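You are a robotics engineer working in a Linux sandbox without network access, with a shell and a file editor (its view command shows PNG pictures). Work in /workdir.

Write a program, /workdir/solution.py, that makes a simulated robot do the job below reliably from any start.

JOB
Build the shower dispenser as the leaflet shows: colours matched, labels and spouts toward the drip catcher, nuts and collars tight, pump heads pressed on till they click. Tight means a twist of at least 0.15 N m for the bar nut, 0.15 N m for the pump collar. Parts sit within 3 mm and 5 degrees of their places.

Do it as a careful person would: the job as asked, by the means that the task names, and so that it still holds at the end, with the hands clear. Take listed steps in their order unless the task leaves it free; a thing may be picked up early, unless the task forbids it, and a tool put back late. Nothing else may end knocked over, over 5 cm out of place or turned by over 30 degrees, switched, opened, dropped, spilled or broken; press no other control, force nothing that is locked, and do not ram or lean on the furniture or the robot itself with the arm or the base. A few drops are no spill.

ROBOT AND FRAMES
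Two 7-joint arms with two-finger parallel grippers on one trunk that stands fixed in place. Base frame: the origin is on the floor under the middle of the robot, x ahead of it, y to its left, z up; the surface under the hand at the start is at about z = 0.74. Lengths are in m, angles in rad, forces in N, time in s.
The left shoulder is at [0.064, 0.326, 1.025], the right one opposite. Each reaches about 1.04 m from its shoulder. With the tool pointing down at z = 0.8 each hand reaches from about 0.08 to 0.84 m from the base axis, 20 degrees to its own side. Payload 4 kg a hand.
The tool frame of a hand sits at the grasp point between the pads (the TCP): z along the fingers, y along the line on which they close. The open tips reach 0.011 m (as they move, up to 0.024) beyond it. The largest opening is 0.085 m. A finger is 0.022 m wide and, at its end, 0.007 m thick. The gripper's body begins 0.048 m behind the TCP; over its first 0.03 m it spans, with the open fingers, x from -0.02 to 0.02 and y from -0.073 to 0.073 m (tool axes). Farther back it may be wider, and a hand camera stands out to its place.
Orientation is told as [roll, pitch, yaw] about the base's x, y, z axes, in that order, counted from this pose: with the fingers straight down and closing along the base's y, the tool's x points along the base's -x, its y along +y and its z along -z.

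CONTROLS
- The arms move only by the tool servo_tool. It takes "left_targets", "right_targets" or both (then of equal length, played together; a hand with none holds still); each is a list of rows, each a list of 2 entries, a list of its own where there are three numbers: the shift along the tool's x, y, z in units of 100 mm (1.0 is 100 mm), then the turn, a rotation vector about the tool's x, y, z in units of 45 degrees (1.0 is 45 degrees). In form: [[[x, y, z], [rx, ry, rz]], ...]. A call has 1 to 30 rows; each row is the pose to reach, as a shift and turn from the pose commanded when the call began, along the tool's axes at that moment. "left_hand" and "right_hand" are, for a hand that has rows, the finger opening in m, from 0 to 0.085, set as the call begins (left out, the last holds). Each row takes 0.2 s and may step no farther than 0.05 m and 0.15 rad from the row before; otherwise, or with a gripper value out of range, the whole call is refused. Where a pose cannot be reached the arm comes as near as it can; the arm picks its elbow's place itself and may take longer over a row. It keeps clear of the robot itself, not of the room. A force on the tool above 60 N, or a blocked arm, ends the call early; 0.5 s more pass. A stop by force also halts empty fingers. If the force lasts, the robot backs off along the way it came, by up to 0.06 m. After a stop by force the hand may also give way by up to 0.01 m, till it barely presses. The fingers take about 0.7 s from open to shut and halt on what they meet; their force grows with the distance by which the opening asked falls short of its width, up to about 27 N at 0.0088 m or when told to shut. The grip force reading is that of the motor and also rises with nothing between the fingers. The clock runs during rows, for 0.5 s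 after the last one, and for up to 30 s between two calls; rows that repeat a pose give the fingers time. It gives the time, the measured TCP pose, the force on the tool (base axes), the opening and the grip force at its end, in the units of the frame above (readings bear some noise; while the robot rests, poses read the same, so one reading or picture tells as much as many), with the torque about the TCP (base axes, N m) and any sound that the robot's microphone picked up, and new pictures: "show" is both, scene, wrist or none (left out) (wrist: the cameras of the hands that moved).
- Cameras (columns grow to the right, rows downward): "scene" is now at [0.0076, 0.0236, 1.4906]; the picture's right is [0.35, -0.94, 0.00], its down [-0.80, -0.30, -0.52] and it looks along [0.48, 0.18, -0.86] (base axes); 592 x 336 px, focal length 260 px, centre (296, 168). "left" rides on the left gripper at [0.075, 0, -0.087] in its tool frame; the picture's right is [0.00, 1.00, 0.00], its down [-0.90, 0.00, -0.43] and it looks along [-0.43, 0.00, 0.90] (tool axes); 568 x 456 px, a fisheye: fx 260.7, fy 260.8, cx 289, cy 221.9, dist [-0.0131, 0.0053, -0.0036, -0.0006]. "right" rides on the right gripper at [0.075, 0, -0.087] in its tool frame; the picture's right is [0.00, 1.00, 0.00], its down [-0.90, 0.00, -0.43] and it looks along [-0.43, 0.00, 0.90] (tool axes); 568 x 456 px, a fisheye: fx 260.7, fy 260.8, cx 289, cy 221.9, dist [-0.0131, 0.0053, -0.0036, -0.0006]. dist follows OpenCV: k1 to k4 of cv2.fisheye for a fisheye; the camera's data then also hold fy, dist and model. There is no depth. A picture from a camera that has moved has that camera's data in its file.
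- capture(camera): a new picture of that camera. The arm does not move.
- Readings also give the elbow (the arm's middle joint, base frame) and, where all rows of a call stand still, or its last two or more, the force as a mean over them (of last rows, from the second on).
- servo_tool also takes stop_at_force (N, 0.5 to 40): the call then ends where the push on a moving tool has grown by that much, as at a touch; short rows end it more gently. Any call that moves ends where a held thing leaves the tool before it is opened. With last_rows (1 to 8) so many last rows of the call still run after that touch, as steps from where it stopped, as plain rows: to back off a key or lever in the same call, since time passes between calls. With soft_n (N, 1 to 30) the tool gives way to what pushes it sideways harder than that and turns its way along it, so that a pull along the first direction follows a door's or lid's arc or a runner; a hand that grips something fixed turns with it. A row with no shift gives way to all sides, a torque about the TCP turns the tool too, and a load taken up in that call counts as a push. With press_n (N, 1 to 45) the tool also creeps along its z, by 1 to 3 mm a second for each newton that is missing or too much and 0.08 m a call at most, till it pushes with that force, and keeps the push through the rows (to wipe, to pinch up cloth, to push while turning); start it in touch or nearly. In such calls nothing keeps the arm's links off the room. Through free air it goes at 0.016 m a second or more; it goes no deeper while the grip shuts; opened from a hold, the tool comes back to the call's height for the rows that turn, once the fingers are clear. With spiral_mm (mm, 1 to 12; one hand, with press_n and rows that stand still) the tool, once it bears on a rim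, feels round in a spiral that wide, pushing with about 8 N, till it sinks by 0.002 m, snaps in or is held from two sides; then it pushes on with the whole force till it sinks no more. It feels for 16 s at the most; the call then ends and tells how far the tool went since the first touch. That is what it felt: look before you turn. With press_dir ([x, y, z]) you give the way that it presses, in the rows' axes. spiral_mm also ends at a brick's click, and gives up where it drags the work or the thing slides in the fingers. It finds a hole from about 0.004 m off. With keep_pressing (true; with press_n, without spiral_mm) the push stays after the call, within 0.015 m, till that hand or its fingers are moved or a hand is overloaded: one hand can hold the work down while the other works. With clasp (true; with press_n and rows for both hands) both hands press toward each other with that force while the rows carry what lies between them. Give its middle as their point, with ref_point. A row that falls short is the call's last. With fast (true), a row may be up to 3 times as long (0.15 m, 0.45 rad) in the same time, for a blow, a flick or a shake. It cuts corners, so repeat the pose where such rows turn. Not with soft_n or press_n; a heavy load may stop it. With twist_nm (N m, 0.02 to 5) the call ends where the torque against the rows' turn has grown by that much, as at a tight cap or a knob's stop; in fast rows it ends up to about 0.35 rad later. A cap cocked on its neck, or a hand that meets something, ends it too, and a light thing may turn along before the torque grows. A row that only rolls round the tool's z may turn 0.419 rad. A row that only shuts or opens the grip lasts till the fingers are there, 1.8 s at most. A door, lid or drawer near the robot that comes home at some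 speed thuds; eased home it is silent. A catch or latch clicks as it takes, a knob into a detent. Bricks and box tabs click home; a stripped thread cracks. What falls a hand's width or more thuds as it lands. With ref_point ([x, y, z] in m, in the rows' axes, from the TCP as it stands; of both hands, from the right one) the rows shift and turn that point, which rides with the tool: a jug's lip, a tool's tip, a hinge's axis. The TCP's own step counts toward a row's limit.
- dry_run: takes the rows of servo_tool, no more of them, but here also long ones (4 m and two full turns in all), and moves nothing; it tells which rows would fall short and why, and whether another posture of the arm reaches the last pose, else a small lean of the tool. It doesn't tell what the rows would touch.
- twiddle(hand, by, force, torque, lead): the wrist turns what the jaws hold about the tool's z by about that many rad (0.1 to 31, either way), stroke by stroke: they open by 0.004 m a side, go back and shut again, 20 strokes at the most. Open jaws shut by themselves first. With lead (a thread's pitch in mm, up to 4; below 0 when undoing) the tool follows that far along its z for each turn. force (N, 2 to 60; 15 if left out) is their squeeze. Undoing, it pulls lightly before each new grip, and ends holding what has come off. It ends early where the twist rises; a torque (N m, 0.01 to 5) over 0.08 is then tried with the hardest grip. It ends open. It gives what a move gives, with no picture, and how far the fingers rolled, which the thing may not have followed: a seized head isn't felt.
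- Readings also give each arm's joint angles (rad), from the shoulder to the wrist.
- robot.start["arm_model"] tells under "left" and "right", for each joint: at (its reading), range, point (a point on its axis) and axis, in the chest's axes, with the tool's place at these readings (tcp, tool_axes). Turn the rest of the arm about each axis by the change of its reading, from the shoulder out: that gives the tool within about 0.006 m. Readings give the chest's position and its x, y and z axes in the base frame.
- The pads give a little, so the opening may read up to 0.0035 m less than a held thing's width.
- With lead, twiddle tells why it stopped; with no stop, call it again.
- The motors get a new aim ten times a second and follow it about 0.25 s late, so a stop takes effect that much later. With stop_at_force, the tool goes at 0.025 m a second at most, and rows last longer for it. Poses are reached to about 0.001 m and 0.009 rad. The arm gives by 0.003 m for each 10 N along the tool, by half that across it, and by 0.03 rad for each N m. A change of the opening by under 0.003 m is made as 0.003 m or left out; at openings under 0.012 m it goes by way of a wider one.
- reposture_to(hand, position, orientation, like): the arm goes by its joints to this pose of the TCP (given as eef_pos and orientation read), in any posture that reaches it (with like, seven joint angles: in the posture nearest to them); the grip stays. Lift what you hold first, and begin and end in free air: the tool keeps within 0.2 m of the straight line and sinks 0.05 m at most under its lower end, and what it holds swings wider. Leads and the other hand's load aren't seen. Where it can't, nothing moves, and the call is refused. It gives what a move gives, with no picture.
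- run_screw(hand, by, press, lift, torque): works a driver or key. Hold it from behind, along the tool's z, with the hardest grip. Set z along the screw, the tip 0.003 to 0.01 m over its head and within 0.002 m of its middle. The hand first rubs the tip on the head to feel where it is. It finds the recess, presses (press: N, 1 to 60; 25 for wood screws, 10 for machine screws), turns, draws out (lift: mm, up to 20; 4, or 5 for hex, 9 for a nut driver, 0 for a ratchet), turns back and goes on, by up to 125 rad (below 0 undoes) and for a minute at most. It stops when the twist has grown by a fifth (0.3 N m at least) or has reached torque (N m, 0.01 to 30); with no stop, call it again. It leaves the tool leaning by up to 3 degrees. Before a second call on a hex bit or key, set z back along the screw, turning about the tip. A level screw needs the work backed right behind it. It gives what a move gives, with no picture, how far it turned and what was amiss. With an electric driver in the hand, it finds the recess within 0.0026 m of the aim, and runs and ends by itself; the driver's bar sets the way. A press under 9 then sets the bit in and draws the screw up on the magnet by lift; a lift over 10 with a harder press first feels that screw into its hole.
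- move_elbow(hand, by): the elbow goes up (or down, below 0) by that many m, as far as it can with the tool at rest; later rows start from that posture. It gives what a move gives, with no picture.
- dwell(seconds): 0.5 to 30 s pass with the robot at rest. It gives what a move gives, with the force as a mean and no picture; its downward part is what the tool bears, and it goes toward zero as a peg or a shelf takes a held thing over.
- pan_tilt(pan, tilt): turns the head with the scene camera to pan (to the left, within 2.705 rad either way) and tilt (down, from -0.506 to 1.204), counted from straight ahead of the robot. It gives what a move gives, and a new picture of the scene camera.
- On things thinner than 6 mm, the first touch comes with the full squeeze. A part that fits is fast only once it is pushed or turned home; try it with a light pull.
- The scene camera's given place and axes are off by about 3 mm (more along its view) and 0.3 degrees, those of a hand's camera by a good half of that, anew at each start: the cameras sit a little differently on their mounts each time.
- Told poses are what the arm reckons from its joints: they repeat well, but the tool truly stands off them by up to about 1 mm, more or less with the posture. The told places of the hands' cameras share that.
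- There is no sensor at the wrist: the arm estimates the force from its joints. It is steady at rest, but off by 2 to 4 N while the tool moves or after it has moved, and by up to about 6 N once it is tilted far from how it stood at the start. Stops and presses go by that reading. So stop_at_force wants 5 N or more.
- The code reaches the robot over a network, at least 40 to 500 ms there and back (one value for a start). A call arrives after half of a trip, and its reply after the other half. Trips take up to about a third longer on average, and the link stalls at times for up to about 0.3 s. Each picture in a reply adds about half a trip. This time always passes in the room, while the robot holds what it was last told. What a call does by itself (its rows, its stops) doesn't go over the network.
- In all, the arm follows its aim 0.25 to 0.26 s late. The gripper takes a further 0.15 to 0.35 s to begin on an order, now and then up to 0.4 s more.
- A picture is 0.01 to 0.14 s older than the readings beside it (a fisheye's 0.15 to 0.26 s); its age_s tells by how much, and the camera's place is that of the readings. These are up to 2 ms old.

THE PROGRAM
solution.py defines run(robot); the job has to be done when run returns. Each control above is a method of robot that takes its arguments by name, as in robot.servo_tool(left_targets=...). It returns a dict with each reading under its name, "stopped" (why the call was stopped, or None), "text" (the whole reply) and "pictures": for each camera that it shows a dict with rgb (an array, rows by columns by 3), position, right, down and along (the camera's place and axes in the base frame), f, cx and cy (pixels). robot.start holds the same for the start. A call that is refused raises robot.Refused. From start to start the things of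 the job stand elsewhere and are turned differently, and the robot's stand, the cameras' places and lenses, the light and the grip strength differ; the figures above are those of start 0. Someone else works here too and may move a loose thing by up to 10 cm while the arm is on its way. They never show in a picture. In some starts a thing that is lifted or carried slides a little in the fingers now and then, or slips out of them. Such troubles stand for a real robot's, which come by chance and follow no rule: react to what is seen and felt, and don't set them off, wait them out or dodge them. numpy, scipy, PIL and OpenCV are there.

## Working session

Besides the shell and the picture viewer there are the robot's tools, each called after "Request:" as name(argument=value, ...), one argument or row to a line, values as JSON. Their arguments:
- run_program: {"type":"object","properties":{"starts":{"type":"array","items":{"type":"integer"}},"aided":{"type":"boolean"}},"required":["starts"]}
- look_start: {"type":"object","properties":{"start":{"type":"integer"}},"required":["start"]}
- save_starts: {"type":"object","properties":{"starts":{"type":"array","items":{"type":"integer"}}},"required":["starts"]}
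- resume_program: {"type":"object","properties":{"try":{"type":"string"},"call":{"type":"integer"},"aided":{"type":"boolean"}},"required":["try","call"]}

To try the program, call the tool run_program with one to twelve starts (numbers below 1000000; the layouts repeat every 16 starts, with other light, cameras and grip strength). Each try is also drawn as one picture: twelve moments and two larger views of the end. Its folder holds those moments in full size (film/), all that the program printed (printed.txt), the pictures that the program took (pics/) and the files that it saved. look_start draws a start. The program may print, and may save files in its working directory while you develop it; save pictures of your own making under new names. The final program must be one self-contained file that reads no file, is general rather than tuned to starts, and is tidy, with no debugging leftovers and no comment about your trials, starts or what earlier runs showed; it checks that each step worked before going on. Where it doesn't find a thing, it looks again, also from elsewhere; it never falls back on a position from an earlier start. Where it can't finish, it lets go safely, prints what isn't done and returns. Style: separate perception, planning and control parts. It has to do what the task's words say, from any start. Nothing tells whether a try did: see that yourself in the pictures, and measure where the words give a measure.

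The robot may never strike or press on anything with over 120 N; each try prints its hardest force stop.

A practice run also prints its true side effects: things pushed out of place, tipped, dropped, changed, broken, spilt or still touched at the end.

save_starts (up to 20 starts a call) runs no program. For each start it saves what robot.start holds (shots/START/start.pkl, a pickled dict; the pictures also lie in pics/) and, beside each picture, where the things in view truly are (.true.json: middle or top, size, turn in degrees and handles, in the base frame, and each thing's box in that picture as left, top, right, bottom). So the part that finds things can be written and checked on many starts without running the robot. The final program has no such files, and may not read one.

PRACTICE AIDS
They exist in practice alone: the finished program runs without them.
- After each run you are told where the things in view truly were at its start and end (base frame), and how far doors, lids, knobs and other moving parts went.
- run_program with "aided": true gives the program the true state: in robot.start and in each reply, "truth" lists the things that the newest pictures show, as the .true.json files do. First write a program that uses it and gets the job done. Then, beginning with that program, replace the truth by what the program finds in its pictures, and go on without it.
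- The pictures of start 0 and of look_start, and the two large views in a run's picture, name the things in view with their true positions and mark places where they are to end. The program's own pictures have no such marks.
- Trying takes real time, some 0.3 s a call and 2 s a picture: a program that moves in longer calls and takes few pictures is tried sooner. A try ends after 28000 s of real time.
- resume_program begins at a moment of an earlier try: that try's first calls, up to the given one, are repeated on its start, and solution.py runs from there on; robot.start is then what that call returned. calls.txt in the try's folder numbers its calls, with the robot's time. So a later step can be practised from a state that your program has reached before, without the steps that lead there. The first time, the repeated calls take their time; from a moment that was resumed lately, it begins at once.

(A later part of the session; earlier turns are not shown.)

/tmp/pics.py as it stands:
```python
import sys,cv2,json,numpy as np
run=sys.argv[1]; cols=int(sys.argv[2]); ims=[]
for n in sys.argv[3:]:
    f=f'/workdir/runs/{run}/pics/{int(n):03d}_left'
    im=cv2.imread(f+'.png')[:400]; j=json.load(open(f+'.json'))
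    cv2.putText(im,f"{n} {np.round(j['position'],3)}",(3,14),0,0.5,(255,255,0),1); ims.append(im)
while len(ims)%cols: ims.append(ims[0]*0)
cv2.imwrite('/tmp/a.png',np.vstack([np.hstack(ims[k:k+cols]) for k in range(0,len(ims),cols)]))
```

```bash
cd /workdir && sed -n 330,640p src/f_job.py; python3 /tmp/pics.py 042_start212 3 480 483 485 489 491 494 498 502 506 510 515 517
```

```text
                                                 yaw=yaw_of(pose) + TURN / 4)
            if hand and has_label(self.look(hand), pose):
                flask.pose = pose
                return
        raise Setback("no label shows on the flask")

    def close_in(self, grasp, first_view):
        """Brings the open fingers just over a thing and refines its pose from there."""
        thing = grasp.load.thing
        hand = peek(self.reach.hand(grasp.pose), thing)
        views = [first_view, self.look(hand, opening=grasp.opening)]
        fits = [self.sight(some, thing, 0.003) for some in (views[1:], views)]
        if all(found and spacing(found.pose[:3, 3], thing.position) < 0.012 for found in fits):
            thing.pose = settled(views, thing, fits[1].pose)
        elif not grasp.blind and thing.kind is not CORES:
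            raise Setback(f"the {thing.kind.name} isn't where it was")

    def look_at_seat(self, step, hover):
        """Two views of a seat, the second from the pose that hover() gives; the
        stand's pose is brought up to date. Returns the views."""
        for _ in range(3):
            aside = 0.06 * hover().pose[:3, 1] * (step.kind is BARS)
            point = self.scene.start(step)[:3, 3] + aside
            views = [self.look(self.scene.planner().vantage(hover(), point, self.carrier.bulk()))]
            if self.follow_stand(views):
                views.append(self.look(hover()))
                if self.follow_stand(views[1:]) and self.follow_stand(views):
                    return views
            self.find_again(self.stand)
        raise Setback("the stand can't be made out")

    def follow_stand(self, views):
        """Refines the stand's pose; it counts as pushed only where that fits clearly better."""
        firm, pushed = (fit(views, self.stand.shape, self.stand.pose, sliding(STAND, reach))
                        for reach in (0.0005, 0.006))
        found = pushed if pushed.score > firm.score + 0.05 else firm
        if found.score > FOUND:
            self.stand.pose = found.pose
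        return found.score > FOUND

    def true_start(self, step, views):
        """Where the step's part is to be set, centred on what guides it there."""
        start, edges = self.scene.start(step), self.stand.shape.edges
        if step.kind.guide is None:
            return start
        near = np.hypot(edges[:, 0] - step.seat[0], edges[:, 1] - step.seat[1]) < 0.0175
        guide = self.stand.shape.showing(edges[near & (edges[:, 2] > step.kind.guide)])
        found = fit(views, guide, self.stand.pose, sliding(guide, 0.002)[:2])
        return found.pose @ inverse(self.stand.pose) @ start if found.score > SEEN else start

    def check_grip(self, view):
        """Measures how the load lies in the fingers, and returns whether that showed.
        A catcher shows too little of it."""
        load = self.carrier.load
        if load.thing.kind is not CATCHERS:
            found = grip_seen(view, load.thing.kind, view.hand_pose @ load.in_tool)
            if found.score > SEEN:
                self.carrier.load = load._replace(in_tool=inverse(view.hand_pose) @ found.pose)
                return True
        return False

    def inspect(self, thing):
        """Measures a part that the hand has just left on the stand. Returns whether
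        it was seen there."""
        here, planner, points = self.arm.commanded, self.scene.planner(), self.carrier.bulk()
        above = here.at_height(planner.relief.cruise_height(points, here, here) + 0.01)
        views = [self.look(above, near=True)]
        aside = -0.06 * self.stand.pose[:3, 1] * thing.kind.long
        for turn in (0, TURN / 4, -TURN / 4):
            hand = planner.overlook(thing.position + aside, points, yaw=here.yaw + turn)
            views += [self.look(hand)] if hand else []
            self.follow_stand(views[-2:])
            found = seated(views[-2:], thing.kind, thing.pose)
            thing.fallen = thing.strayed = not found
            if found:
                thing.pose = found.pose
                return True
        return False


# =============================================================================
# The job
# =============================================================================

def persist(action, *arguments, tries=5):
    for left in reversed(range(tries)):
        try:
            return action(*arguments)
        except Setback as setback:
            if not left or isinstance(setback, Impasse):
                raise
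            print(f"Trying again: {setback}.")


class Builder:
    """Carries out the leaflet's steps."""

    TIGHTENING = 0.22   # N m

    def __init__(self, robot):
        self.robot, self.arm = robot, Arm(robot, "left")
        self.scene = Scene(Reach(self.arm.shoulder))
        self.carrier = Carrier(self.arm, self.scene)
        self.scout = Scout(self.carrier)
        self.steps = leaflet(COLOURS)
        self.begin_step()

    def begin_step(self):
        self.part = None    # the part that has been taken for the step
        self.on_seat = False
        self.shunned = []   # the grasps that have failed
        self.fumbles = 0    # how often it hasn't gone onto its seat with this grip

    def build(self):
        right = Arm(self.robot, "right")
        right.move(right.hand.at_height(max(right.hand.position[2], 1.15)))
        right.move(right.hand.at((0.25, -0.58, 1.15)))
        self.carrier.untangle()
        self.steps = leaflet(self.scout.find_everything())
        while self.steps:
            persist(self.install, self.steps[0], tries=14)
            self.scene.fitted(self.part, self.steps.pop(0))
            self.begin_step()

    def install(self, step):
        """Takes a step on from wherever it stands."""
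        self.carrier.untangle()
        load = self.carrier.load
        if load and (self.fumbles >= 2 or load.thing is not self.part):
            self.carrier.put_back()
        if not (self.on_seat or self.carrier.load):
            part = self.part or self.choose(step)
            self.pick(part, self.scene.start(step))
            self.begin_step()
            self.part = part
        if not self.on_seat:
            self.place(step)
        if step.kind.lead:
            self.screw(step)

    def choose(self, step):
        """Of the parts that would do for a step, the one that is easiest to take."""
        def cost(thing):
            return np.inf if thing.pose is None else self.grasp(thing, self.scene.start(step)).cost

        options = [thing for thing in self.scene.loose
                   if thing.kind is step.kind and thing.colour == step.colour]
        return min(options, key=cost) if len(options) > 1 else options[0]

    def grasp(self, thing, seat=None):
        return self.scene.planner(but=thing).grasp(thing, seat, self.scene.places(but=thing), self.shunned)

    def pick(self, thing, seat=None):
        """Takes a thing up for a seat, or for setting it aside."""
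        view = self.scout.spot(thing)
        if len(self.shunned) > 1 and not thing.fallen and thing.kind is not CORES:
            self.scout.examine(thing)   # it may not be standing as it seems from above
        if thing.kind is FLASKS and seat is not None and not thing.fallen:
            self.scout.find_label(thing)
        grasp = self.grasp(thing, seat)
        if not grasp.load:
            if seat is not None:
                self.make_room(thing)
            raise Setback(f"there was no room to grasp the {thing.kind.name}")
        self.shunned.append(grasp.pose)
        if thing.fallen or grasp.load.makeshift:
            self.carrier.travel(self.scene.reach.hand(grasp.pose).raised(0.03), opening=grasp.opening)
        else:
            self.scout.close_in(grasp, view)
        self.shunned.append(grasp.pose)     # twice, if it is the fingers that fail
        self.carrier.take(grasp)

    def make_room(self, thing):
        """Sets aside the nearest neighbour of a thing that can be taken."""
        gaps = {other: self.scene.gap(thing.middle, other)
                for other in self.scene.known(but=thing) if other in self.scene.loose}
        for other in sorted(gaps, key=gaps.get):
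            if gaps[other] < 0.09 and self.grasp(other).load:
                self.pick(other)
                return self.carrier.set_aside()

    def place(self, step):
        """Sets the load on its seat, lets go, and checks how it sits."""
        kind, carrier, scene = step.kind, self.carrier, self.scene
        self.fumbles += 1
        cost, pose = scene.planner().seating(carrier.load, scene.start(step))
        if np.isinf(cost):
            carrier.set_aside()
            raise Setback(f"the {kind.name} was set down for a better grip")
        way_round = inverse(scene.start(step)) @ pose

        def hand_for(start):
            return scene.reach.hand(start @ way_round @ inverse(carrier.load.in_tool))

        def hover():
            return hand_for(scene.start(step)).raised(kind.entry - kind.drive + 0.025)

        views = self.scout.look_at_seat(step, hover)
        if not self.scout.check_grip(views[-1]) and kind is HEADS:
            raise Setback("the way that the spout points isn't clear")
        start = self.scout.true_start(step, views)
        goal = hand_for(start)
        carrier.move(goal.raised(kind.entry - kind.drive + 0.005))
        carrier.insert(goal)
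        if kind is HEADS:   # it would tip off its stem if it were let go before the click
            carrier.press_home(goal.position[2] - kind.drive)
            carrier.let_go(scene.seat(step))
        else:
            carrier.let_go(start)
            if not (self.scout.inspect(self.part) and scene.sits(self.part, step, kind.drive)):
                raise Setback(f"the {kind.name} doesn't sit right")
        self.on_seat = True

    def screw(self, step):
        """Runs a nut or collar down its thread till it is tight."""
        kind, part = step.kind, self.part
        centre = at_height(part.position, self.scene.start(step)[2, 3])
        hand = Hand(centre + grip(kind, 0, 0)[:3, 3], self.scene.reach.middle_yaw(centre))
        self.carrier.travel(hand, opening=kind.span + TAKING)
        thread = TURN * kind.drive / kind.lead
        rolled, tight = self.arm.screw(thread + 5 * TURN, kind.lead, self.TIGHTENING)
        part.pose = frame(centre - UP * kind.drive)
        seen = self.scout.inspect(part)
        if not tight or (rolled < 0.8 * thread and not (seen and self.scene.sits(part, step))):
            self.carrier.travel(hand.raised(part.position[2] - centre[2]))
            self.arm.screw(-rolled - TURN, -kind.lead, self.TIGHTENING)
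            self.on_seat, part.pose = False, frame(centre)
            self.carrier.move(opening=kind.span + LEAVING, hold=4)
            raise Setback(f"the {kind.name} doesn't run down tight")

    def withdraw(self):
        """Puts down what the hand still holds, in the open if it can, and takes the hand clear."""
        carrier = self.carrier
        for action in (carrier.untangle, carrier.put_back, carrier.abandon):
            if carrier.load:
                with suppress(Setback, self.robot.Refused):
                    action()
        with suppress(Setback, self.robot.Refused):
            carrier.rise()


def run(robot):
    builder = Builder(robot)
    try:
        builder.build()
    except Exception as trouble:
        print(f"Stopped: {trouble}. Not done: {', '.join(map(str, builder.steps))}.")
    builder.withdraw()
```

View /tmp/a.png

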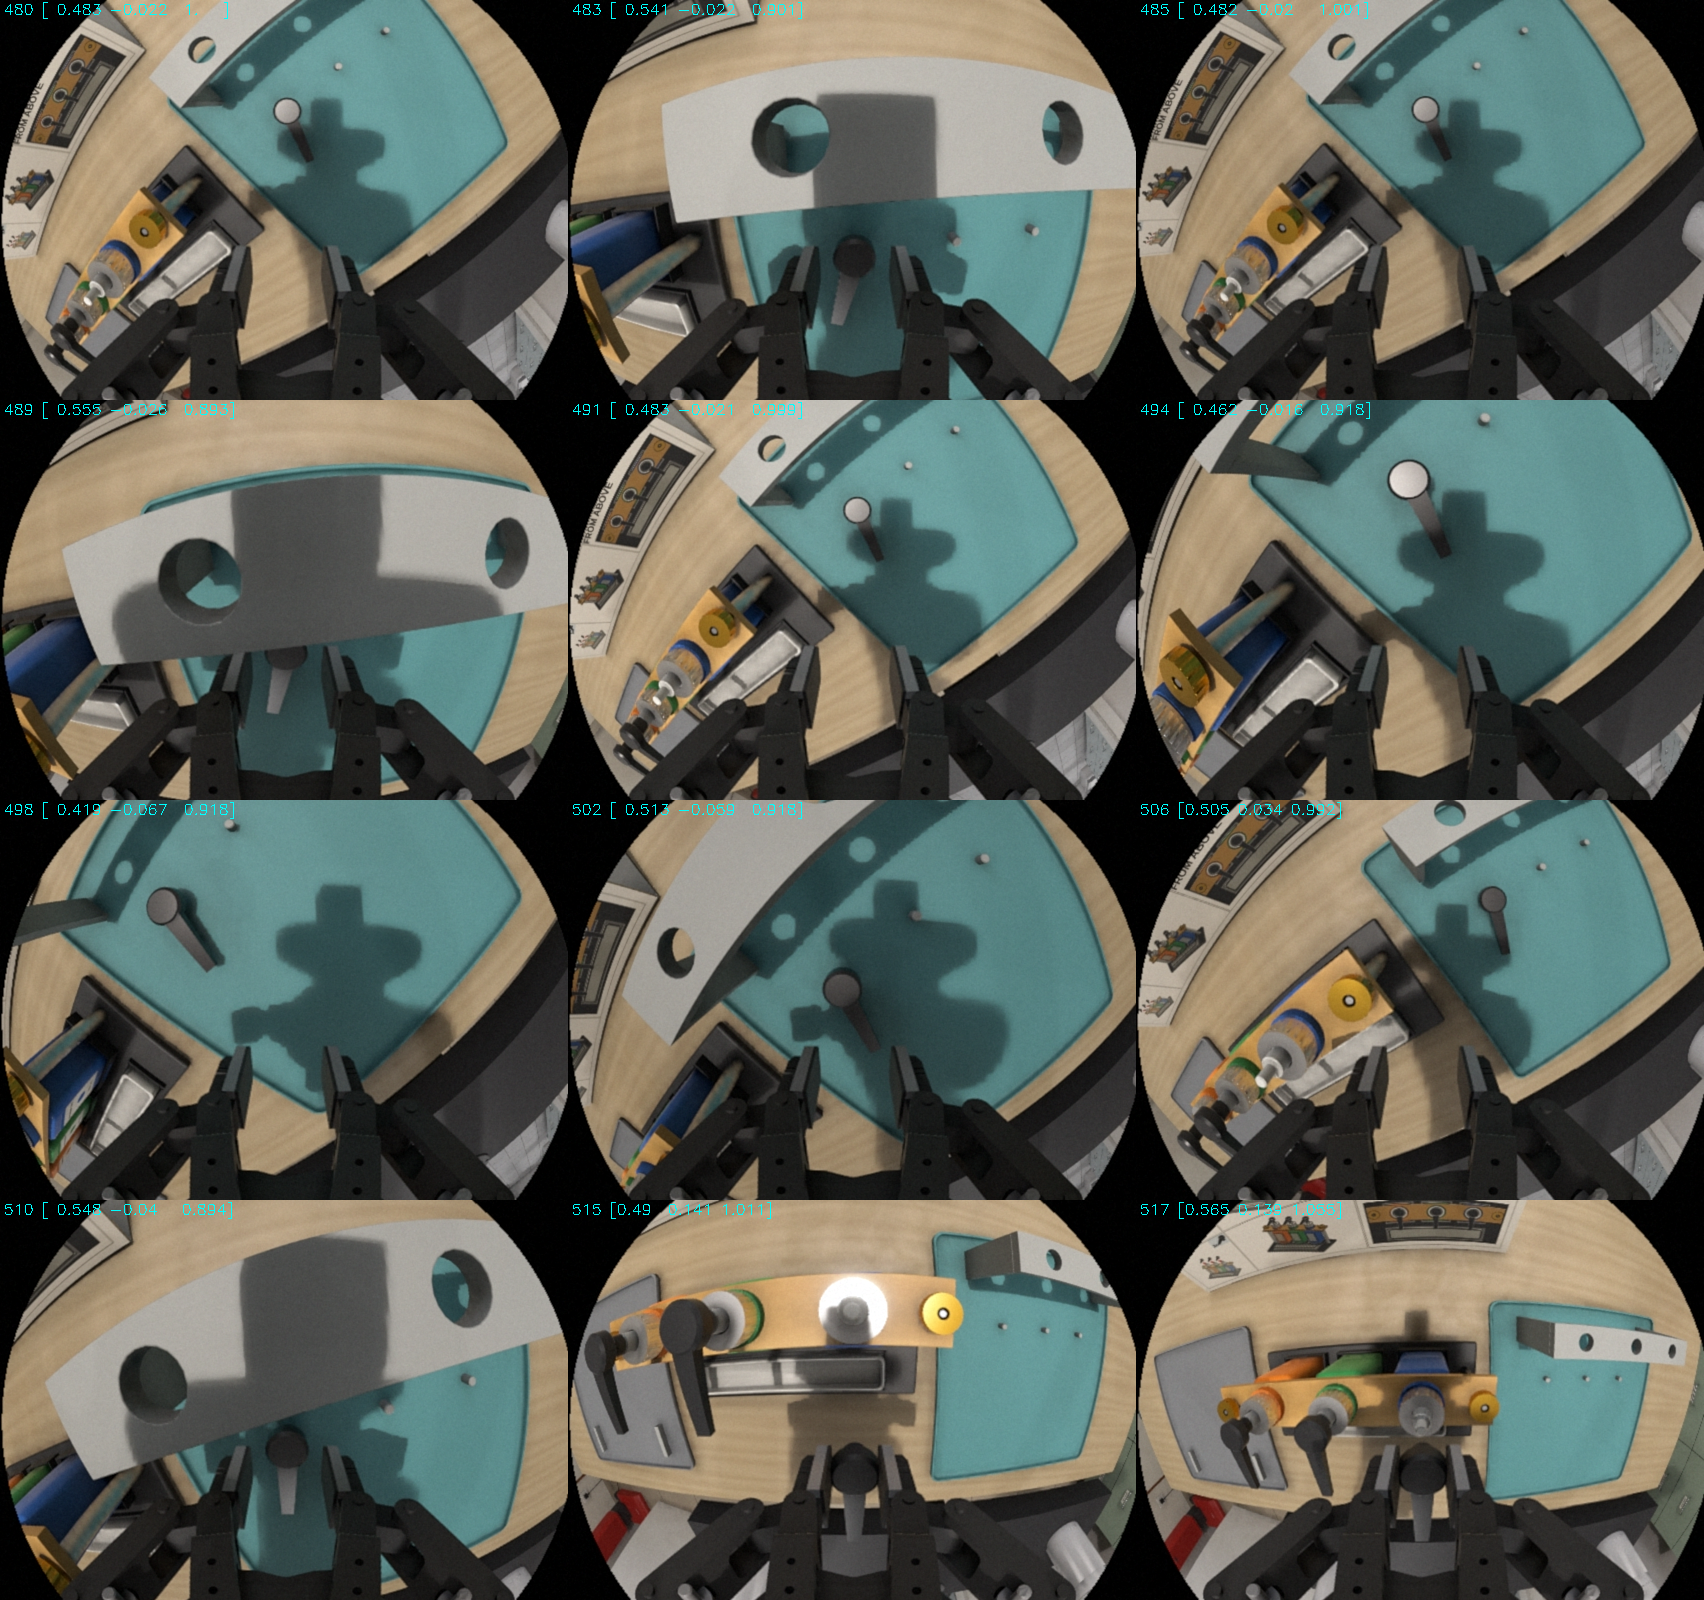

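Request:
run_program(
  starts=[224,225,226,227,228,229,230,231,232,233,234,235],
  aided=false,
)

```text
start 224: the program ran to its end; ended at 1743 s after 452 calls; force stops 0; side effects: none; picture: runs/043_start224/film.png
truly, at the start (base frame, m): dispenser stand middle [0.419, 0.262, 0.804], turned 69.0 degrees; drip catcher middle [0.416, 0.569, 0.753], turned -90.0 degrees; locking bar middle [0.341, 0.569, 0.76], turned -90.0 degrees; shampoo flask middle [0.506, 0.484, 0.808], turned -90.0 degrees; marker ring middle [0.327, -0.02, 0.748], turned -90.0 degrees; pump core middle [0.545, 0.02, 0.812], turned -90.0 degrees; conditioner flask middle [0.506, 0.654, 0.808], turned -90.0 degrees; marker ring middle [0.327, -0.085, 0.748], turned -90.0 degrees; pump core middle [0.545, -0.05, 0.812], turned -90.0 degrees; shower gel flask middle [0.506, 0.569, 0.808], turned -90.0 degrees; marker ring middle [0.327, 0.045, 0.748], turned -90.0 degrees; pump core middle [0.545, -0.12, 0.812], turned -90.0 degrees; bar nut middle [0.327, -0.148, 0.75], turned -90.0 degrees; bar nut middle [0.392, -0.148, 0.75], turned -90.0 degrees; pump collar middle [0.392, 0.045, 0.753], turned -90.0 degrees; pump head middle [0.46, 0.012, 0.755], turned -90.0 degrees
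truly, at the end (base frame, m): dispenser stand middle [0.419, 0.263, 0.804], turned 69.0 degrees; drip catcher middle [0.452, 0.25, 0.761], turned -111.0 degrees; locking bar middle [0.393, 0.273, 0.853], turned -111.0 degrees; shampoo flask middle [0.368, 0.205, 0.816], turned 70.0 degrees; marker ring middle [0.368, 0.205, 0.861], turned -111.0 degrees; pump core middle [0.368, 0.205, 0.844], turned -80.0 degrees; conditioner flask middle [0.393, 0.272, 0.816], turned 69.0 degrees; marker ring middle [0.393, 0.272, 0.861], turned -82.0 degrees; pump core middle [0.393, 0.272, 0.844], turned -51.0 degrees; shower gel flask middle [0.419, 0.34, 0.816], turned 70.0 degrees; marker ring middle [0.419, 0.34, 0.861], turned -5.0 degrees; bar nut middle [0.35, 0.158, 0.863], turned -129.0 degrees; bar nut middle [0.437, 0.386, 0.863], turned 49.0 degrees; pump collar middle [0.368, 0.205, 0.876], turned -71.0 degrees; pump head middle [0.437, 0.333, 0.909], turned 69.0 degrees; pump collar middle [0.419, 0.34, 0.876], turned -96.0 degrees
Trying again: the nut isn't where it was.

start 225: the program ran to its end; ended at 1849 s after 494 calls; force stops 0; side effects: none; picture: runs/043_start225/film.png
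truly, at the start (base frame, m): dispenser stand middle [0.45, 0.269, 0.804], turned -23.0 degrees; drip catcher middle [0.419, 0.621, 0.753], turned -88.0 degrees; locking bar middle [0.344, 0.619, 0.76], turned -88.0 degrees; shampoo flask middle [0.512, 0.54, 0.808], turned -88.0 degrees; marker ring middle [0.327, 0.03, 0.748], turned -90.0 degrees; pump core middle [0.545, 0.07, 0.812], turned -90.0 degrees; conditioner flask middle [0.506, 0.709, 0.808], turned -88.0 degrees; marker ring middle [0.327, -0.035, 0.748], turned -90.0 degrees; pump core middle [0.545, 0.0, 0.812], turned -90.0 degrees; shower gel flask middle [0.509, 0.625, 0.808], turned -88.0 degrees; marker ring middle [0.327, 0.095, 0.748], turned -90.0 degrees; pump core middle [0.545, -0.07, 0.812], turned -90.0 degrees; bar nut middle [0.327, -0.098, 0.75], turned -90.0 degrees; bar nut middle [0.392, -0.098, 0.75], turned -90.0 degrees; pump collar middle [0.392, 0.095, 0.753], turned -90.0 degrees; pump head middle [0.46, 0.062, 0.755], turned -90.0 degrees
truly, at the end (base frame, m): dispenser stand middle [0.45, 0.269, 0.804], turned -23.0 degrees; drip catcher middle [0.436, 0.236, 0.761], turned 157.0 degrees; locking bar middle [0.462, 0.294, 0.853], turned 157.0 degrees; shampoo flask middle [0.394, 0.322, 0.816], turned -22.0 degrees; marker ring middle [0.394, 0.323, 0.861], turned -83.0 degrees; pump core middle [0.394, 0.322, 0.844], turned -69.0 degrees; conditioner flask middle [0.461, 0.294, 0.816], turned -22.0 degrees; marker ring middle [0.461, 0.294, 0.861], turned -23.0 degrees; pump core middle [0.461, 0.293, 0.844], turned -67.0 degrees; shower gel flask middle [0.527, 0.265, 0.816], turned -23.0 degrees; marker ring middle [0.527, 0.265, 0.861], turned -39.0 degrees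; pump core middle [0.528, 0.265, 0.844], turned -54.0 degrees; bar nut middle [0.349, 0.342, 0.863], turned -57.0 degrees; bar nut middle [0.573, 0.246, 0.863], turned -77.0 degrees; pump collar middle [0.527, 0.265, 0.876], turned -65.0 degrees; pump head middle [0.387, 0.304, 0.91], turned -23.0 degrees
Trying again: the pump head slipped out of the fingers.
Trying again: the pump head was set down for a better grip.

start 226: the program ran to its end; ended at 2067 s after 527 calls; force stops 0; side effects: none; picture: runs/043_start226/film.png
truly, at the start (base frame, m): dispenser stand middle [0.507, 0.106, 0.804], turned -101.0 degrees; drip catcher middle [0.465, 0.42, 0.753], turned -90.0 degrees; locking bar middle [0.39, 0.42, 0.76], turned -90.0 degrees; shampoo flask middle [0.555, 0.335, 0.808], turned -90.0 degrees; marker ring middle [0.377, -0.17, 0.748], turned -90.0 degrees; pump core middle [0.595, -0.13, 0.812], turned -90.0 degrees; conditioner flask middle [0.555, 0.505, 0.808], turned -90.0 degrees; marker ring middle [0.377, -0.235, 0.748], turned -90.0 degrees; pump core middle [0.595, -0.2, 0.812], turned -90.0 degrees; shower gel flask middle [0.555, 0.42, 0.808], turned -90.0 degrees; marker ring middle [0.377, -0.105, 0.748], turned -90.0 degrees; pump core middle [0.595, -0.27, 0.812], turned -90.0 degrees; bar nut middle [0.377, -0.298, 0.75], turned -90.0 degrees; bar nut middle [0.442, -0.298, 0.75], turned -90.0 degrees; pump collar middle [0.442, -0.105, 0.753], turned -90.0 degrees; pump head middle [0.51, -0.138, 0.755], turned -90.0 degrees
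truly, at the end (base frame, m): dispenser stand middle [0.506, 0.106, 0.804], turned -101.0 degrees; drip catcher middle [0.471, 0.112, 0.761], turned 79.0 degrees; locking bar middle [0.532, 0.101, 0.853], turned 79.0 degrees; shampoo flask middle [0.546, 0.172, 0.816], turned -101.0 degrees; marker ring middle [0.545, 0.172, 0.861], turned -104.0 degrees; pump core middle [0.546, 0.172, 0.844], turned -56.0 degrees; conditioner flask middle [0.533, 0.1, 0.816], turned -101.0 degrees; marker ring middle [0.533, 0.101, 0.861], turned -71.0 degrees; pump core middle [0.533, 0.1, 0.844], turned -71.0 degrees; shower gel flask middle [0.52, 0.03, 0.816], turned -101.0 degrees; marker ring middle [0.52, 0.03, 0.861], turned -101.0 degrees; pump core middle [0.519, 0.031, 0.844], turned -69.0 degrees; bar nut middle [0.555, 0.221, 0.863], turned -16.0 degrees; bar nut middle [0.51, -0.019, 0.863], turned -106.0 degrees; pump collar middle [0.546, 0.172, 0.876], turned -61.0 degrees; pump head middle [0.526, 0.175, 0.91], turned -101.0 degrees
Trying again: the drip catcher isn't where it was.
Trying again: the drip catcher was set down for a better grip.
Trying again: the pump core doesn't sit right.
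Trying again: the pump head was set down for a better grip.

start 227: the program ran to its end; ended at 1634 s after 441 calls; force stops 0; side effects: none; picture: runs/043_start227/film.png
truly, at the start (base frame, m): dispenser stand middle [0.449, 0.211, 0.804], turned 44.0 degrees; drip catcher middle [0.407, 0.554, 0.753], turned 92.0 degrees; locking bar middle [0.34, 0.52, 0.76], turned -90.0 degrees; shampoo flask middle [0.505, 0.435, 0.808], turned -90.0 degrees; marker ring middle [0.336, -0.056, 0.748], turned -90.0 degrees; pump core middle [0.554, -0.015, 0.812], turned -90.0 degrees; conditioner flask middle [0.505, 0.605, 0.808], turned -90.0 degrees; marker ring middle [0.336, -0.121, 0.748], turned -90.0 degrees; pump core middle [0.554, -0.085, 0.812], turned -90.0 degrees; shower gel flask middle [0.505, 0.52, 0.808], turned -90.0 degrees; marker ring middle [0.336, 0.009, 0.748], turned -90.0 degrees; pump core middle [0.554, -0.155, 0.812], turned -90.0 degrees; bar nut middle [0.336, -0.184, 0.75], turned -90.0 degrees; bar nut middle [0.401, -0.184, 0.75], turned -90.0 degrees; pump collar middle [0.401, 0.009, 0.753], turned -90.0 degrees; pump head middle [0.469, -0.024, 0.755], turned -90.0 degrees
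truly, at the end (base frame, m): dispenser stand middle [0.448, 0.211, 0.804], turned 45.0 degrees; drip catcher middle [0.474, 0.186, 0.761], turned 45.0 degrees; locking bar middle [0.429, 0.23, 0.853], turned -135.0 degrees; shampoo flask middle [0.377, 0.18, 0.816], turned 46.0 degrees; marker ring middle [0.378, 0.18, 0.861], turned -30.0 degrees; pump core middle [0.378, 0.18, 0.844], turned -90.0 degrees; conditioner flask middle [0.429, 0.23, 0.816], turned 45.0 degrees; marker ring middle [0.429, 0.23, 0.861], turned -59.0 degrees; pump core middle [0.48, 0.281, 0.844], turned -43.0 degrees; shower gel flask middle [0.48, 0.281, 0.816], turned 45.0 degrees; marker ring middle [0.48, 0.281, 0.861], turned -31.0 degrees; pump core middle [0.429, 0.23, 0.844], turned -60.0 degrees; bar nut middle [0.342, 0.145, 0.863], turned 11.0 degrees; bar nut middle [0.516, 0.316, 0.863], turned 15.0 degrees; pump collar middle [0.377, 0.18, 0.876], turned -67.0 degrees; pump head middle [0.392, 0.166, 0.91], turned 45.0 degrees

start 228: the program ran to its end; ended at 2042 s after 515 calls; force stops 0; side effects: none; picture: runs/043_start228/film.png
truly, at the start (base frame, m): dispenser stand middle [0.461, 0.214, 0.804], turned -91.0 degrees; drip catcher middle [0.415, 0.52, 0.753], turned -90.0 degrees; locking bar middle [0.34, 0.52, 0.76], turned -90.0 degrees; shampoo flask middle [0.505, 0.435, 0.808], turned -90.0 degrees; marker ring middle [0.328, -0.062, 0.748], turned -87.0 degrees; pump core middle [0.544, -0.011, 0.812], turned -87.0 degrees; conditioner flask middle [0.505, 0.605, 0.808], turned -90.0 degrees; marker ring middle [0.331, -0.127, 0.748], turned -87.0 degrees; pump core middle [0.548, -0.081, 0.812], turned -87.0 degrees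; shower gel flask middle [0.505, 0.52, 0.808], turned -90.0 degrees; marker ring middle [0.325, 0.003, 0.748], turned -87.0 degrees; pump core middle [0.551, -0.151, 0.812], turned -87.0 degrees; bar nut middle [0.335, -0.19, 0.75], turned -87.0 degrees; bar nut middle [0.4, -0.187, 0.75], turned -87.0 degrees; pump collar middle [0.39, 0.006, 0.753], turned -87.0 degrees; pump head middle [0.459, -0.024, 0.755], turned -87.0 degrees
truly, at the end (base frame, m): dispenser stand middle [0.461, 0.214, 0.804], turned -91.0 degrees; drip catcher middle [0.425, 0.214, 0.761], turned 89.0 degrees; locking bar middle [0.488, 0.215, 0.853], turned 89.0 degrees; shampoo flask middle [0.489, 0.287, 0.816], turned -91.0 degrees; marker ring middle [0.489, 0.286, 0.861], turned 1.0 degrees; pump core middle [0.489, 0.214, 0.844], turned -60.0 degrees; conditioner flask middle [0.489, 0.215, 0.816], turned -91.0 degrees; marker ring middle [0.489, 0.215, 0.861], turned -73.0 degrees; pump core middle [0.489, 0.286, 0.844], turned -45.0 degrees; shower gel flask middle [0.488, 0.142, 0.816], turned -89.0 degrees; marker ring middle [0.487, 0.142, 0.861], turned -100.0 degrees; pump core middle [0.488, 0.142, 0.844], turned -75.0 degrees; bar nut middle [0.487, 0.092, 0.863], turned -91.0 degrees; bar nut middle [0.49, 0.336, 0.863], turned 31.0 degrees; pump collar middle [0.489, 0.287, 0.876], turned -60.0 degrees; pump head middle [0.47, 0.286, 0.909], turned -91.0 degrees
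Trying again: the drip catcher slipped out of the fingers.
Trying again: the flask doesn't go onto its seat.
Trying again: the flask slipped out of the fingers.
Trying again: the flask was set down for a better grip.

start 229: the program ran to its end; ended at 1634 s after 430 calls; force stops 0; side effects: none; picture: runs/043_start229/film.png
truly, at the start (base frame, m): dispenser stand middle [0.463, 0.141, 0.804], turned -153.0 degrees; drip catcher middle [0.468, 0.455, 0.753], turned -90.0 degrees; locking bar middle [0.393, 0.455, 0.76], turned -90.0 degrees; shampoo flask middle [0.559, 0.371, 0.808], turned -90.0 degrees; marker ring middle [0.377, -0.12, 0.748], turned -90.0 degrees; pump core middle [0.595, -0.08, 0.812], turned -90.0 degrees; conditioner flask middle [0.558, 0.541, 0.808], turned -90.0 degrees; marker ring middle [0.377, -0.185, 0.748], turned -90.0 degrees; pump core middle [0.595, -0.15, 0.812], turned -90.0 degrees; shower gel flask middle [0.558, 0.456, 0.808], turned -90.0 degrees; marker ring middle [0.377, -0.055, 0.748], turned -90.0 degrees; pump core middle [0.595, -0.22, 0.812], turned -90.0 degrees; bar nut middle [0.377, -0.248, 0.75], turned -90.0 degrees; bar nut middle [0.442, -0.248, 0.75], turned -90.0 degrees; pump collar middle [0.442, -0.055, 0.753], turned -90.0 degrees; pump head middle [0.51, -0.088, 0.755], turned -90.0 degrees
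truly, at the end (base frame, m): dispenser stand middle [0.463, 0.141, 0.804], turned -154.0 degrees; drip catcher middle [0.447, 0.174, 0.761], turned -154.0 degrees; locking bar middle [0.475, 0.117, 0.853], turned -154.0 degrees; shampoo flask middle [0.54, 0.149, 0.816], turned -152.0 degrees; marker ring middle [0.539, 0.149, 0.861], turned -34.0 degrees; pump core middle [0.539, 0.149, 0.844], turned -77.0 degrees; conditioner flask middle [0.475, 0.117, 0.816], turned -153.0 degrees; marker ring middle [0.475, 0.117, 0.861], turned -94.0 degrees; pump core middle [0.476, 0.117, 0.844], turned -77.0 degrees; shower gel flask middle [0.411, 0.085, 0.816], turned -153.0 degrees; marker ring middle [0.41, 0.085, 0.861], turned -52.0 degrees; pump core middle [0.411, 0.084, 0.844], turned -77.0 degrees; bar nut middle [0.584, 0.171, 0.863], turned 6.0 degrees; bar nut middle [0.366, 0.063, 0.863], turned -54.0 degrees; pump collar middle [0.54, 0.149, 0.876], turned -58.0 degrees; pump head middle [0.531, 0.166, 0.909], turned -153.0 degrees

start 230: the program ran to its end; ended at 1731 s after 461 calls; force stops 0; side effects: none; picture: runs/043_start230/film.png
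truly, at the start (base frame, m): dispenser stand middle [0.484, 0.226, 0.804], turned 11.0 degrees; drip catcher middle [0.468, 0.542, 0.753], turned -86.0 degrees; locking bar middle [0.393, 0.537, 0.76], turned -86.0 degrees; shampoo flask middle [0.563, 0.464, 0.808], turned -86.0 degrees; marker ring middle [0.376, -0.073, 0.748], turned -87.0 degrees; pump core middle [0.591, -0.02, 0.812], turned -87.0 degrees; conditioner flask middle [0.551, 0.633, 0.808], turned -86.0 degrees; marker ring middle [0.38, -0.138, 0.748], turned -87.0 degrees; pump core middle [0.595, -0.09, 0.812], turned -87.0 degrees; shower gel flask middle [0.557, 0.549, 0.808], turned -86.0 degrees; marker ring middle [0.372, -0.008, 0.748], turned -87.0 degrees; pump core middle [0.599, -0.16, 0.812], turned -87.0 degrees; bar nut middle [0.383, -0.2, 0.75], turned -87.0 degrees; bar nut middle [0.448, -0.197, 0.75], turned -87.0 degrees; pump collar middle [0.437, -0.004, 0.753], turned -87.0 degrees; pump head middle [0.506, -0.033, 0.755], turned -87.0 degrees
truly, at the end (base frame, m): dispenser stand middle [0.484, 0.225, 0.804], turned 11.0 degrees; drip catcher middle [0.491, 0.189, 0.761], turned 11.0 degrees; locking bar middle [0.48, 0.251, 0.853], turned -169.0 degrees; shampoo flask middle [0.408, 0.238, 0.816], turned 11.0 degrees; marker ring middle [0.408, 0.237, 0.861], turned -49.0 degrees; pump core middle [0.408, 0.238, 0.844], turned -80.0 degrees; conditioner flask middle [0.479, 0.252, 0.816], turned 12.0 degrees; marker ring middle [0.479, 0.252, 0.861], turned -48.0 degrees; pump core middle [0.479, 0.252, 0.844], turned -48.0 degrees; shower gel flask middle [0.55, 0.265, 0.816], turned 11.0 degrees; marker ring middle [0.55, 0.264, 0.861], turned -47.0 degrees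; pump core middle [0.55, 0.265, 0.844], turned -49.0 degrees; bar nut middle [0.359, 0.229, 0.863], turned -68.0 degrees; bar nut middle [0.599, 0.275, 0.863], turned -66.0 degrees; pump collar middle [0.408, 0.238, 0.876], turned -66.0 degrees; pump head middle [0.554, 0.246, 0.909], turned 11.0 degrees
Trying again: the drip catcher isn't where it was.
Trying again: the drip catcher was set down for a better grip.

start 231: the program ran to its end; ended at 1639 s after 427 calls; force stops 0; side effects: none; picture: runs/043_start231/film.png
truly, at the start (base frame, m): dispenser stand middle [0.436, 0.308, 0.804], turned -92.0 degrees; drip catcher middle [0.424, 0.651, 0.753], turned -89.0 degrees; locking bar middle [0.349, 0.649, 0.76], turned -89.0 degrees; shampoo flask middle [0.516, 0.568, 0.808], turned -89.0 degrees; marker ring middle [0.327, 0.03, 0.748], turned -90.0 degrees; pump core middle [0.545, 0.07, 0.812], turned -90.0 degrees; conditioner flask middle [0.512, 0.738, 0.808], turned -89.0 degrees; marker ring middle [0.327, -0.035, 0.748], turned -90.0 degrees; pump core middle [0.545, 0.0, 0.812], turned -90.0 degrees; shower gel flask middle [0.514, 0.653, 0.808], turned -89.0 degrees; marker ring middle [0.327, 0.095, 0.748], turned -90.0 degrees; pump core middle [0.545, -0.07, 0.812], turned -90.0 degrees; bar nut middle [0.327, -0.098, 0.75], turned -90.0 degrees; bar nut middle [0.392, -0.098, 0.75], turned -90.0 degrees; pump collar middle [0.392, 0.095, 0.753], turned -90.0 degrees; pump head middle [0.46, 0.062, 0.755], turned -90.0 degrees
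truly, at the end (base frame, m): dispenser stand middle [0.436, 0.308, 0.804], turned -92.0 degrees; drip catcher middle [0.401, 0.31, 0.761], turned 88.0 degrees; locking bar middle [0.464, 0.307, 0.853], turned 88.0 degrees; shampoo flask middle [0.467, 0.379, 0.816], turned -92.0 degrees; marker ring middle [0.466, 0.379, 0.861], turned 17.0 degrees; pump core middle [0.467, 0.379, 0.844], turned -47.0 degrees; conditioner flask middle [0.463, 0.307, 0.816], turned -91.0 degrees; marker ring middle [0.463, 0.308, 0.861], turned -49.0 degrees; pump core middle [0.464, 0.307, 0.844], turned -60.0 degrees; shower gel flask middle [0.461, 0.235, 0.816], turned -91.0 degrees; marker ring middle [0.461, 0.235, 0.861], turned -92.0 degrees; pump core middle [0.46, 0.235, 0.844], turned -60.0 degrees; bar nut middle [0.459, 0.185, 0.863], turned -112.0 degrees; bar nut middle [0.468, 0.429, 0.863], turned 6.0 degrees; pump collar middle [0.467, 0.379, 0.876], turned -80.0 degrees; pump head middle [0.444, 0.308, 0.909], turned -92.0 degrees

start 232: the program ran to its end; ended at 1669 s after 431 calls; force stops 0; side effects: none; picture: runs/043_start232/film.png
truly, at the start (base frame, m): dispenser stand middle [0.394, 0.202, 0.804], turned -169.0 degrees; drip catcher middle [0.367, 0.47, 0.753], turned -89.0 degrees; locking bar middle [0.292, 0.469, 0.76], turned -89.0 degrees; shampoo flask middle [0.459, 0.386, 0.808], turned -89.0 degrees; marker ring middle [0.281, -0.112, 0.748], turned -91.0 degrees; pump core middle [0.5, -0.076, 0.812], turned -91.0 degrees; conditioner flask middle [0.456, 0.556, 0.808], turned -89.0 degrees; marker ring middle [0.28, -0.177, 0.748], turned -91.0 degrees; pump core middle [0.498, -0.146, 0.812], turned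 -91.0 degrees; shower gel flask middle [0.457, 0.471, 0.808], turned -89.0 degrees; marker ring middle [0.282, -0.047, 0.748], turned -91.0 degrees; pump core middle [0.497, -0.216, 0.812], turned -91.0 degrees; bar nut middle [0.279, -0.24, 0.75], turned -91.0 degrees; bar nut middle [0.344, -0.241, 0.75], turned -91.0 degrees; pump collar middle [0.347, -0.048, 0.753], turned -91.0 degrees; pump head middle [0.414, -0.082, 0.755], turned -91.0 degrees
truly, at the end (base frame, m): dispenser stand middle [0.393, 0.202, 0.804], turned -169.0 degrees; drip catcher middle [0.387, 0.237, 0.761], turned -169.0 degrees; locking bar middle [0.399, 0.175, 0.853], turned -169.0 degrees; shampoo flask middle [0.469, 0.188, 0.816], turned -169.0 degrees; marker ring middle [0.469, 0.188, 0.861], turned -65.0 degrees; pump core middle [0.47, 0.188, 0.844], turned -64.0 degrees; conditioner flask middle [0.399, 0.176, 0.816], turned -169.0 degrees; marker ring middle [0.399, 0.176, 0.861], turned -65.0 degrees; pump core middle [0.399, 0.175, 0.844], turned -63.0 degrees; shower gel flask middle [0.328, 0.162, 0.816], turned -168.0 degrees; marker ring middle [0.328, 0.162, 0.861], turned 67.0 degrees; pump core middle [0.328, 0.162, 0.844], turned -17.0 degrees; bar nut middle [0.279, 0.152, 0.863], turned -56.0 degrees; bar nut middle [0.518, 0.199, 0.863], turned -71.0 degrees; pump collar middle [0.469, 0.188, 0.876], turned -50.0 degrees; pump head middle [0.466, 0.208, 0.909], turned -169.0 degrees
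Trying again: the ring isn't where it was.

start 233: the program ran to its end; ended at 1595 s after 421 calls; force stops 0; side effects: none; picture: runs/043_start233/film.png
truly, at the start (base frame, m): dispenser stand middle [0.448, 0.266, 0.804], turned -128.0 degrees; drip catcher middle [0.415, 0.57, 0.753], turned -90.0 degrees; locking bar middle [0.34, 0.57, 0.76], turned -90.0 degrees; shampoo flask middle [0.505, 0.485, 0.808], turned -90.0 degrees; marker ring middle [0.327, -0.02, 0.748], turned -90.0 degrees; pump core middle [0.545, 0.02, 0.812], turned -90.0 degrees; conditioner flask middle [0.505, 0.655, 0.808], turned -90.0 degrees; marker ring middle [0.327, -0.085, 0.748], turned -90.0 degrees; pump core middle [0.545, -0.05, 0.812], turned -90.0 degrees; shower gel flask middle [0.505, 0.57, 0.808], turned -90.0 degrees; marker ring middle [0.327, 0.045, 0.748], turned -90.0 degrees; pump core middle [0.545, -0.12, 0.812], turned -90.0 degrees; bar nut middle [0.327, -0.148, 0.75], turned -90.0 degrees; bar nut middle [0.392, -0.148, 0.75], turned -90.0 degrees; pump collar middle [0.392, 0.045, 0.753], turned -90.0 degrees; pump head middle [0.46, 0.012, 0.755], turned -90.0 degrees
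truly, at the end (base frame, m): dispenser stand middle [0.447, 0.266, 0.804], turned -128.0 degrees; drip catcher middle [0.418, 0.289, 0.761], turned -128.0 degrees; locking bar middle [0.468, 0.25, 0.853], turned -128.0 degrees; shampoo flask middle [0.513, 0.306, 0.816], turned -128.0 degrees; marker ring middle [0.513, 0.306, 0.861], turned -29.0 degrees; pump core middle [0.514, 0.306, 0.844], turned -68.0 degrees; conditioner flask middle [0.468, 0.25, 0.816], turned -128.0 degrees; marker ring middle [0.468, 0.25, 0.861], turned -69.0 degrees; pump core middle [0.468, 0.249, 0.844], turned -52.0 degrees; shower gel flask middle [0.423, 0.193, 0.816], turned -129.0 degrees; marker ring middle [0.423, 0.193, 0.861], turned -26.0 degrees; pump core middle [0.424, 0.193, 0.844], turned -69.0 degrees; bar nut middle [0.393, 0.154, 0.863], turned 3.0 degrees; bar nut middle [0.544, 0.345, 0.863], turned -28.0 degrees; pump collar middle [0.513, 0.306, 0.876], turned -66.0 degrees; pump head middle [0.498, 0.318, 0.909], turned -129.0 degrees

start 234: the program ran to its end; ended at 1675 s after 472 calls; force stops 0; side effects: none; picture: runs/043_start234/film.png
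truly, at the start (base frame, m): dispenser stand middle [0.451, 0.217, 0.804], turned -20.0 degrees; drip catcher middle [0.415, 0.52, 0.753], turned -90.0 degrees; locking bar middle [0.34, 0.52, 0.76], turned -90.0 degrees; shampoo flask middle [0.505, 0.435, 0.808], turned -90.0 degrees; marker ring middle [0.327, -0.07, 0.748], turned -90.0 degrees; pump core middle [0.545, -0.03, 0.812], turned -90.0 degrees; conditioner flask middle [0.505, 0.605, 0.808], turned -90.0 degrees; marker ring middle [0.327, -0.135, 0.748], turned -90.0 degrees; pump core middle [0.545, -0.1, 0.812], turned -90.0 degrees; shower gel flask middle [0.505, 0.52, 0.808], turned -90.0 degrees; marker ring middle [0.327, -0.005, 0.748], turned -90.0 degrees; pump core middle [0.545, -0.17, 0.812], turned -90.0 degrees; bar nut middle [0.327, -0.198, 0.75], turned -90.0 degrees; bar nut middle [0.392, -0.198, 0.75], turned -90.0 degrees; pump collar middle [0.392, -0.005, 0.753], turned -90.0 degrees; pump head middle [0.46, -0.038, 0.755], turned -90.0 degrees
truly, at the end (base frame, m): dispenser stand middle [0.451, 0.218, 0.804], turned -20.0 degrees; drip catcher middle [0.439, 0.184, 0.761], turned 160.0 degrees; locking bar middle [0.461, 0.243, 0.853], turned 160.0 degrees; shampoo flask middle [0.393, 0.267, 0.816], turned -20.0 degrees; marker ring middle [0.393, 0.266, 0.861], turned -63.0 degrees; pump core middle [0.393, 0.267, 0.844], turned -64.0 degrees; conditioner flask middle [0.461, 0.243, 0.816], turned -20.0 degrees; marker ring middle [0.461, 0.243, 0.861], turned -67.0 degrees; pump core middle [0.46, 0.243, 0.844], turned -50.0 degrees; shower gel flask middle [0.528, 0.219, 0.816], turned -19.0 degrees; marker ring middle [0.527, 0.219, 0.861], turned -67.0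 degrees; pump core middle [0.528, 0.219, 0.844], turned -65.0 degrees; bar nut middle [0.345, 0.285, 0.863], turned -8.0 degrees; bar nut middle [0.575, 0.202, 0.863], turned -57.0 degrees; pump collar middle [0.393, 0.267, 0.876], turned -64.0 degrees; pump head middle [0.386, 0.248, 0.909], turned -20.0 degrees
Trying again: the drip catcher isn't where it was.
Trying again: there was no room to grasp the drip catcher.

start 235: the program ran to its end; ended at 1743 s after 435 calls; force stops 0; side effects: none; picture: runs/043_start235/film.png
truly, at the start (base frame, m): dispenser stand middle [0.547, 0.277, 0.804], turned 12.0 degrees; drip catcher middle [0.516, 0.584, 0.753], turned -83.0 degrees; locking bar middle [0.442, 0.557, 0.76], turned -87.0 degrees; shampoo flask middle [0.61, 0.48, 0.808], turned -87.0 degrees; marker ring middle [0.427, -0.02, 0.748], turned -90.0 degrees; pump core middle [0.645, 0.02, 0.812], turned -90.0 degrees; conditioner flask middle [0.602, 0.65, 0.808], turned -87.0 degrees; marker ring middle [0.427, -0.085, 0.748], turned -90.0 degrees; pump core middle [0.645, -0.05, 0.812], turned -90.0 degrees; shower gel flask middle [0.606, 0.565, 0.808], turned -87.0 degrees; marker ring middle [0.427, 0.045, 0.748], turned -90.0 degrees; pump core middle [0.645, -0.12, 0.812], turned -90.0 degrees; bar nut middle [0.427, -0.148, 0.75], turned -90.0 degrees; bar nut middle [0.492, -0.148, 0.75], turned -90.0 degrees; pump collar middle [0.492, 0.045, 0.753], turned -90.0 degrees; pump head middle [0.56, 0.012, 0.755], turned -90.0 degrees
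truly, at the end (base frame, m): dispenser stand middle [0.547, 0.278, 0.804], turned 12.0 degrees; drip catcher middle [0.554, 0.242, 0.761], turned -168.0 degrees; locking bar middle [0.54, 0.305, 0.853], turned -167.0 degrees; shampoo flask middle [0.471, 0.288, 0.816], turned 12.0 degrees; marker ring middle [0.471, 0.288, 0.861], turned -48.0 degrees; pump core middle [0.471, 0.288, 0.844], turned -62.0 degrees; conditioner flask middle [0.541, 0.303, 0.816], turned 12.0 degrees; marker ring middle [0.54, 0.303, 0.861], turned -49.0 degrees; pump core middle [0.541, 0.304, 0.844], turned -63.0 degrees; shower gel flask middle [0.611, 0.319, 0.816], turned 14.0 degrees; marker ring middle [0.611, 0.319, 0.861], turned -6.0 degrees; pump core middle [0.612, 0.319, 0.844], turned -44.0 degrees; bar nut middle [0.422, 0.278, 0.863], turned -36.0 degrees; bar nut middle [0.66, 0.33, 0.863], turned 25.0 degrees; pump collar middle [0.471, 0.288, 0.876], turned -82.0 degrees; pump head middle [0.476, 0.269, 0.909], turned 13.0 degrees
Trying again: the bar doesn't sit right.
```

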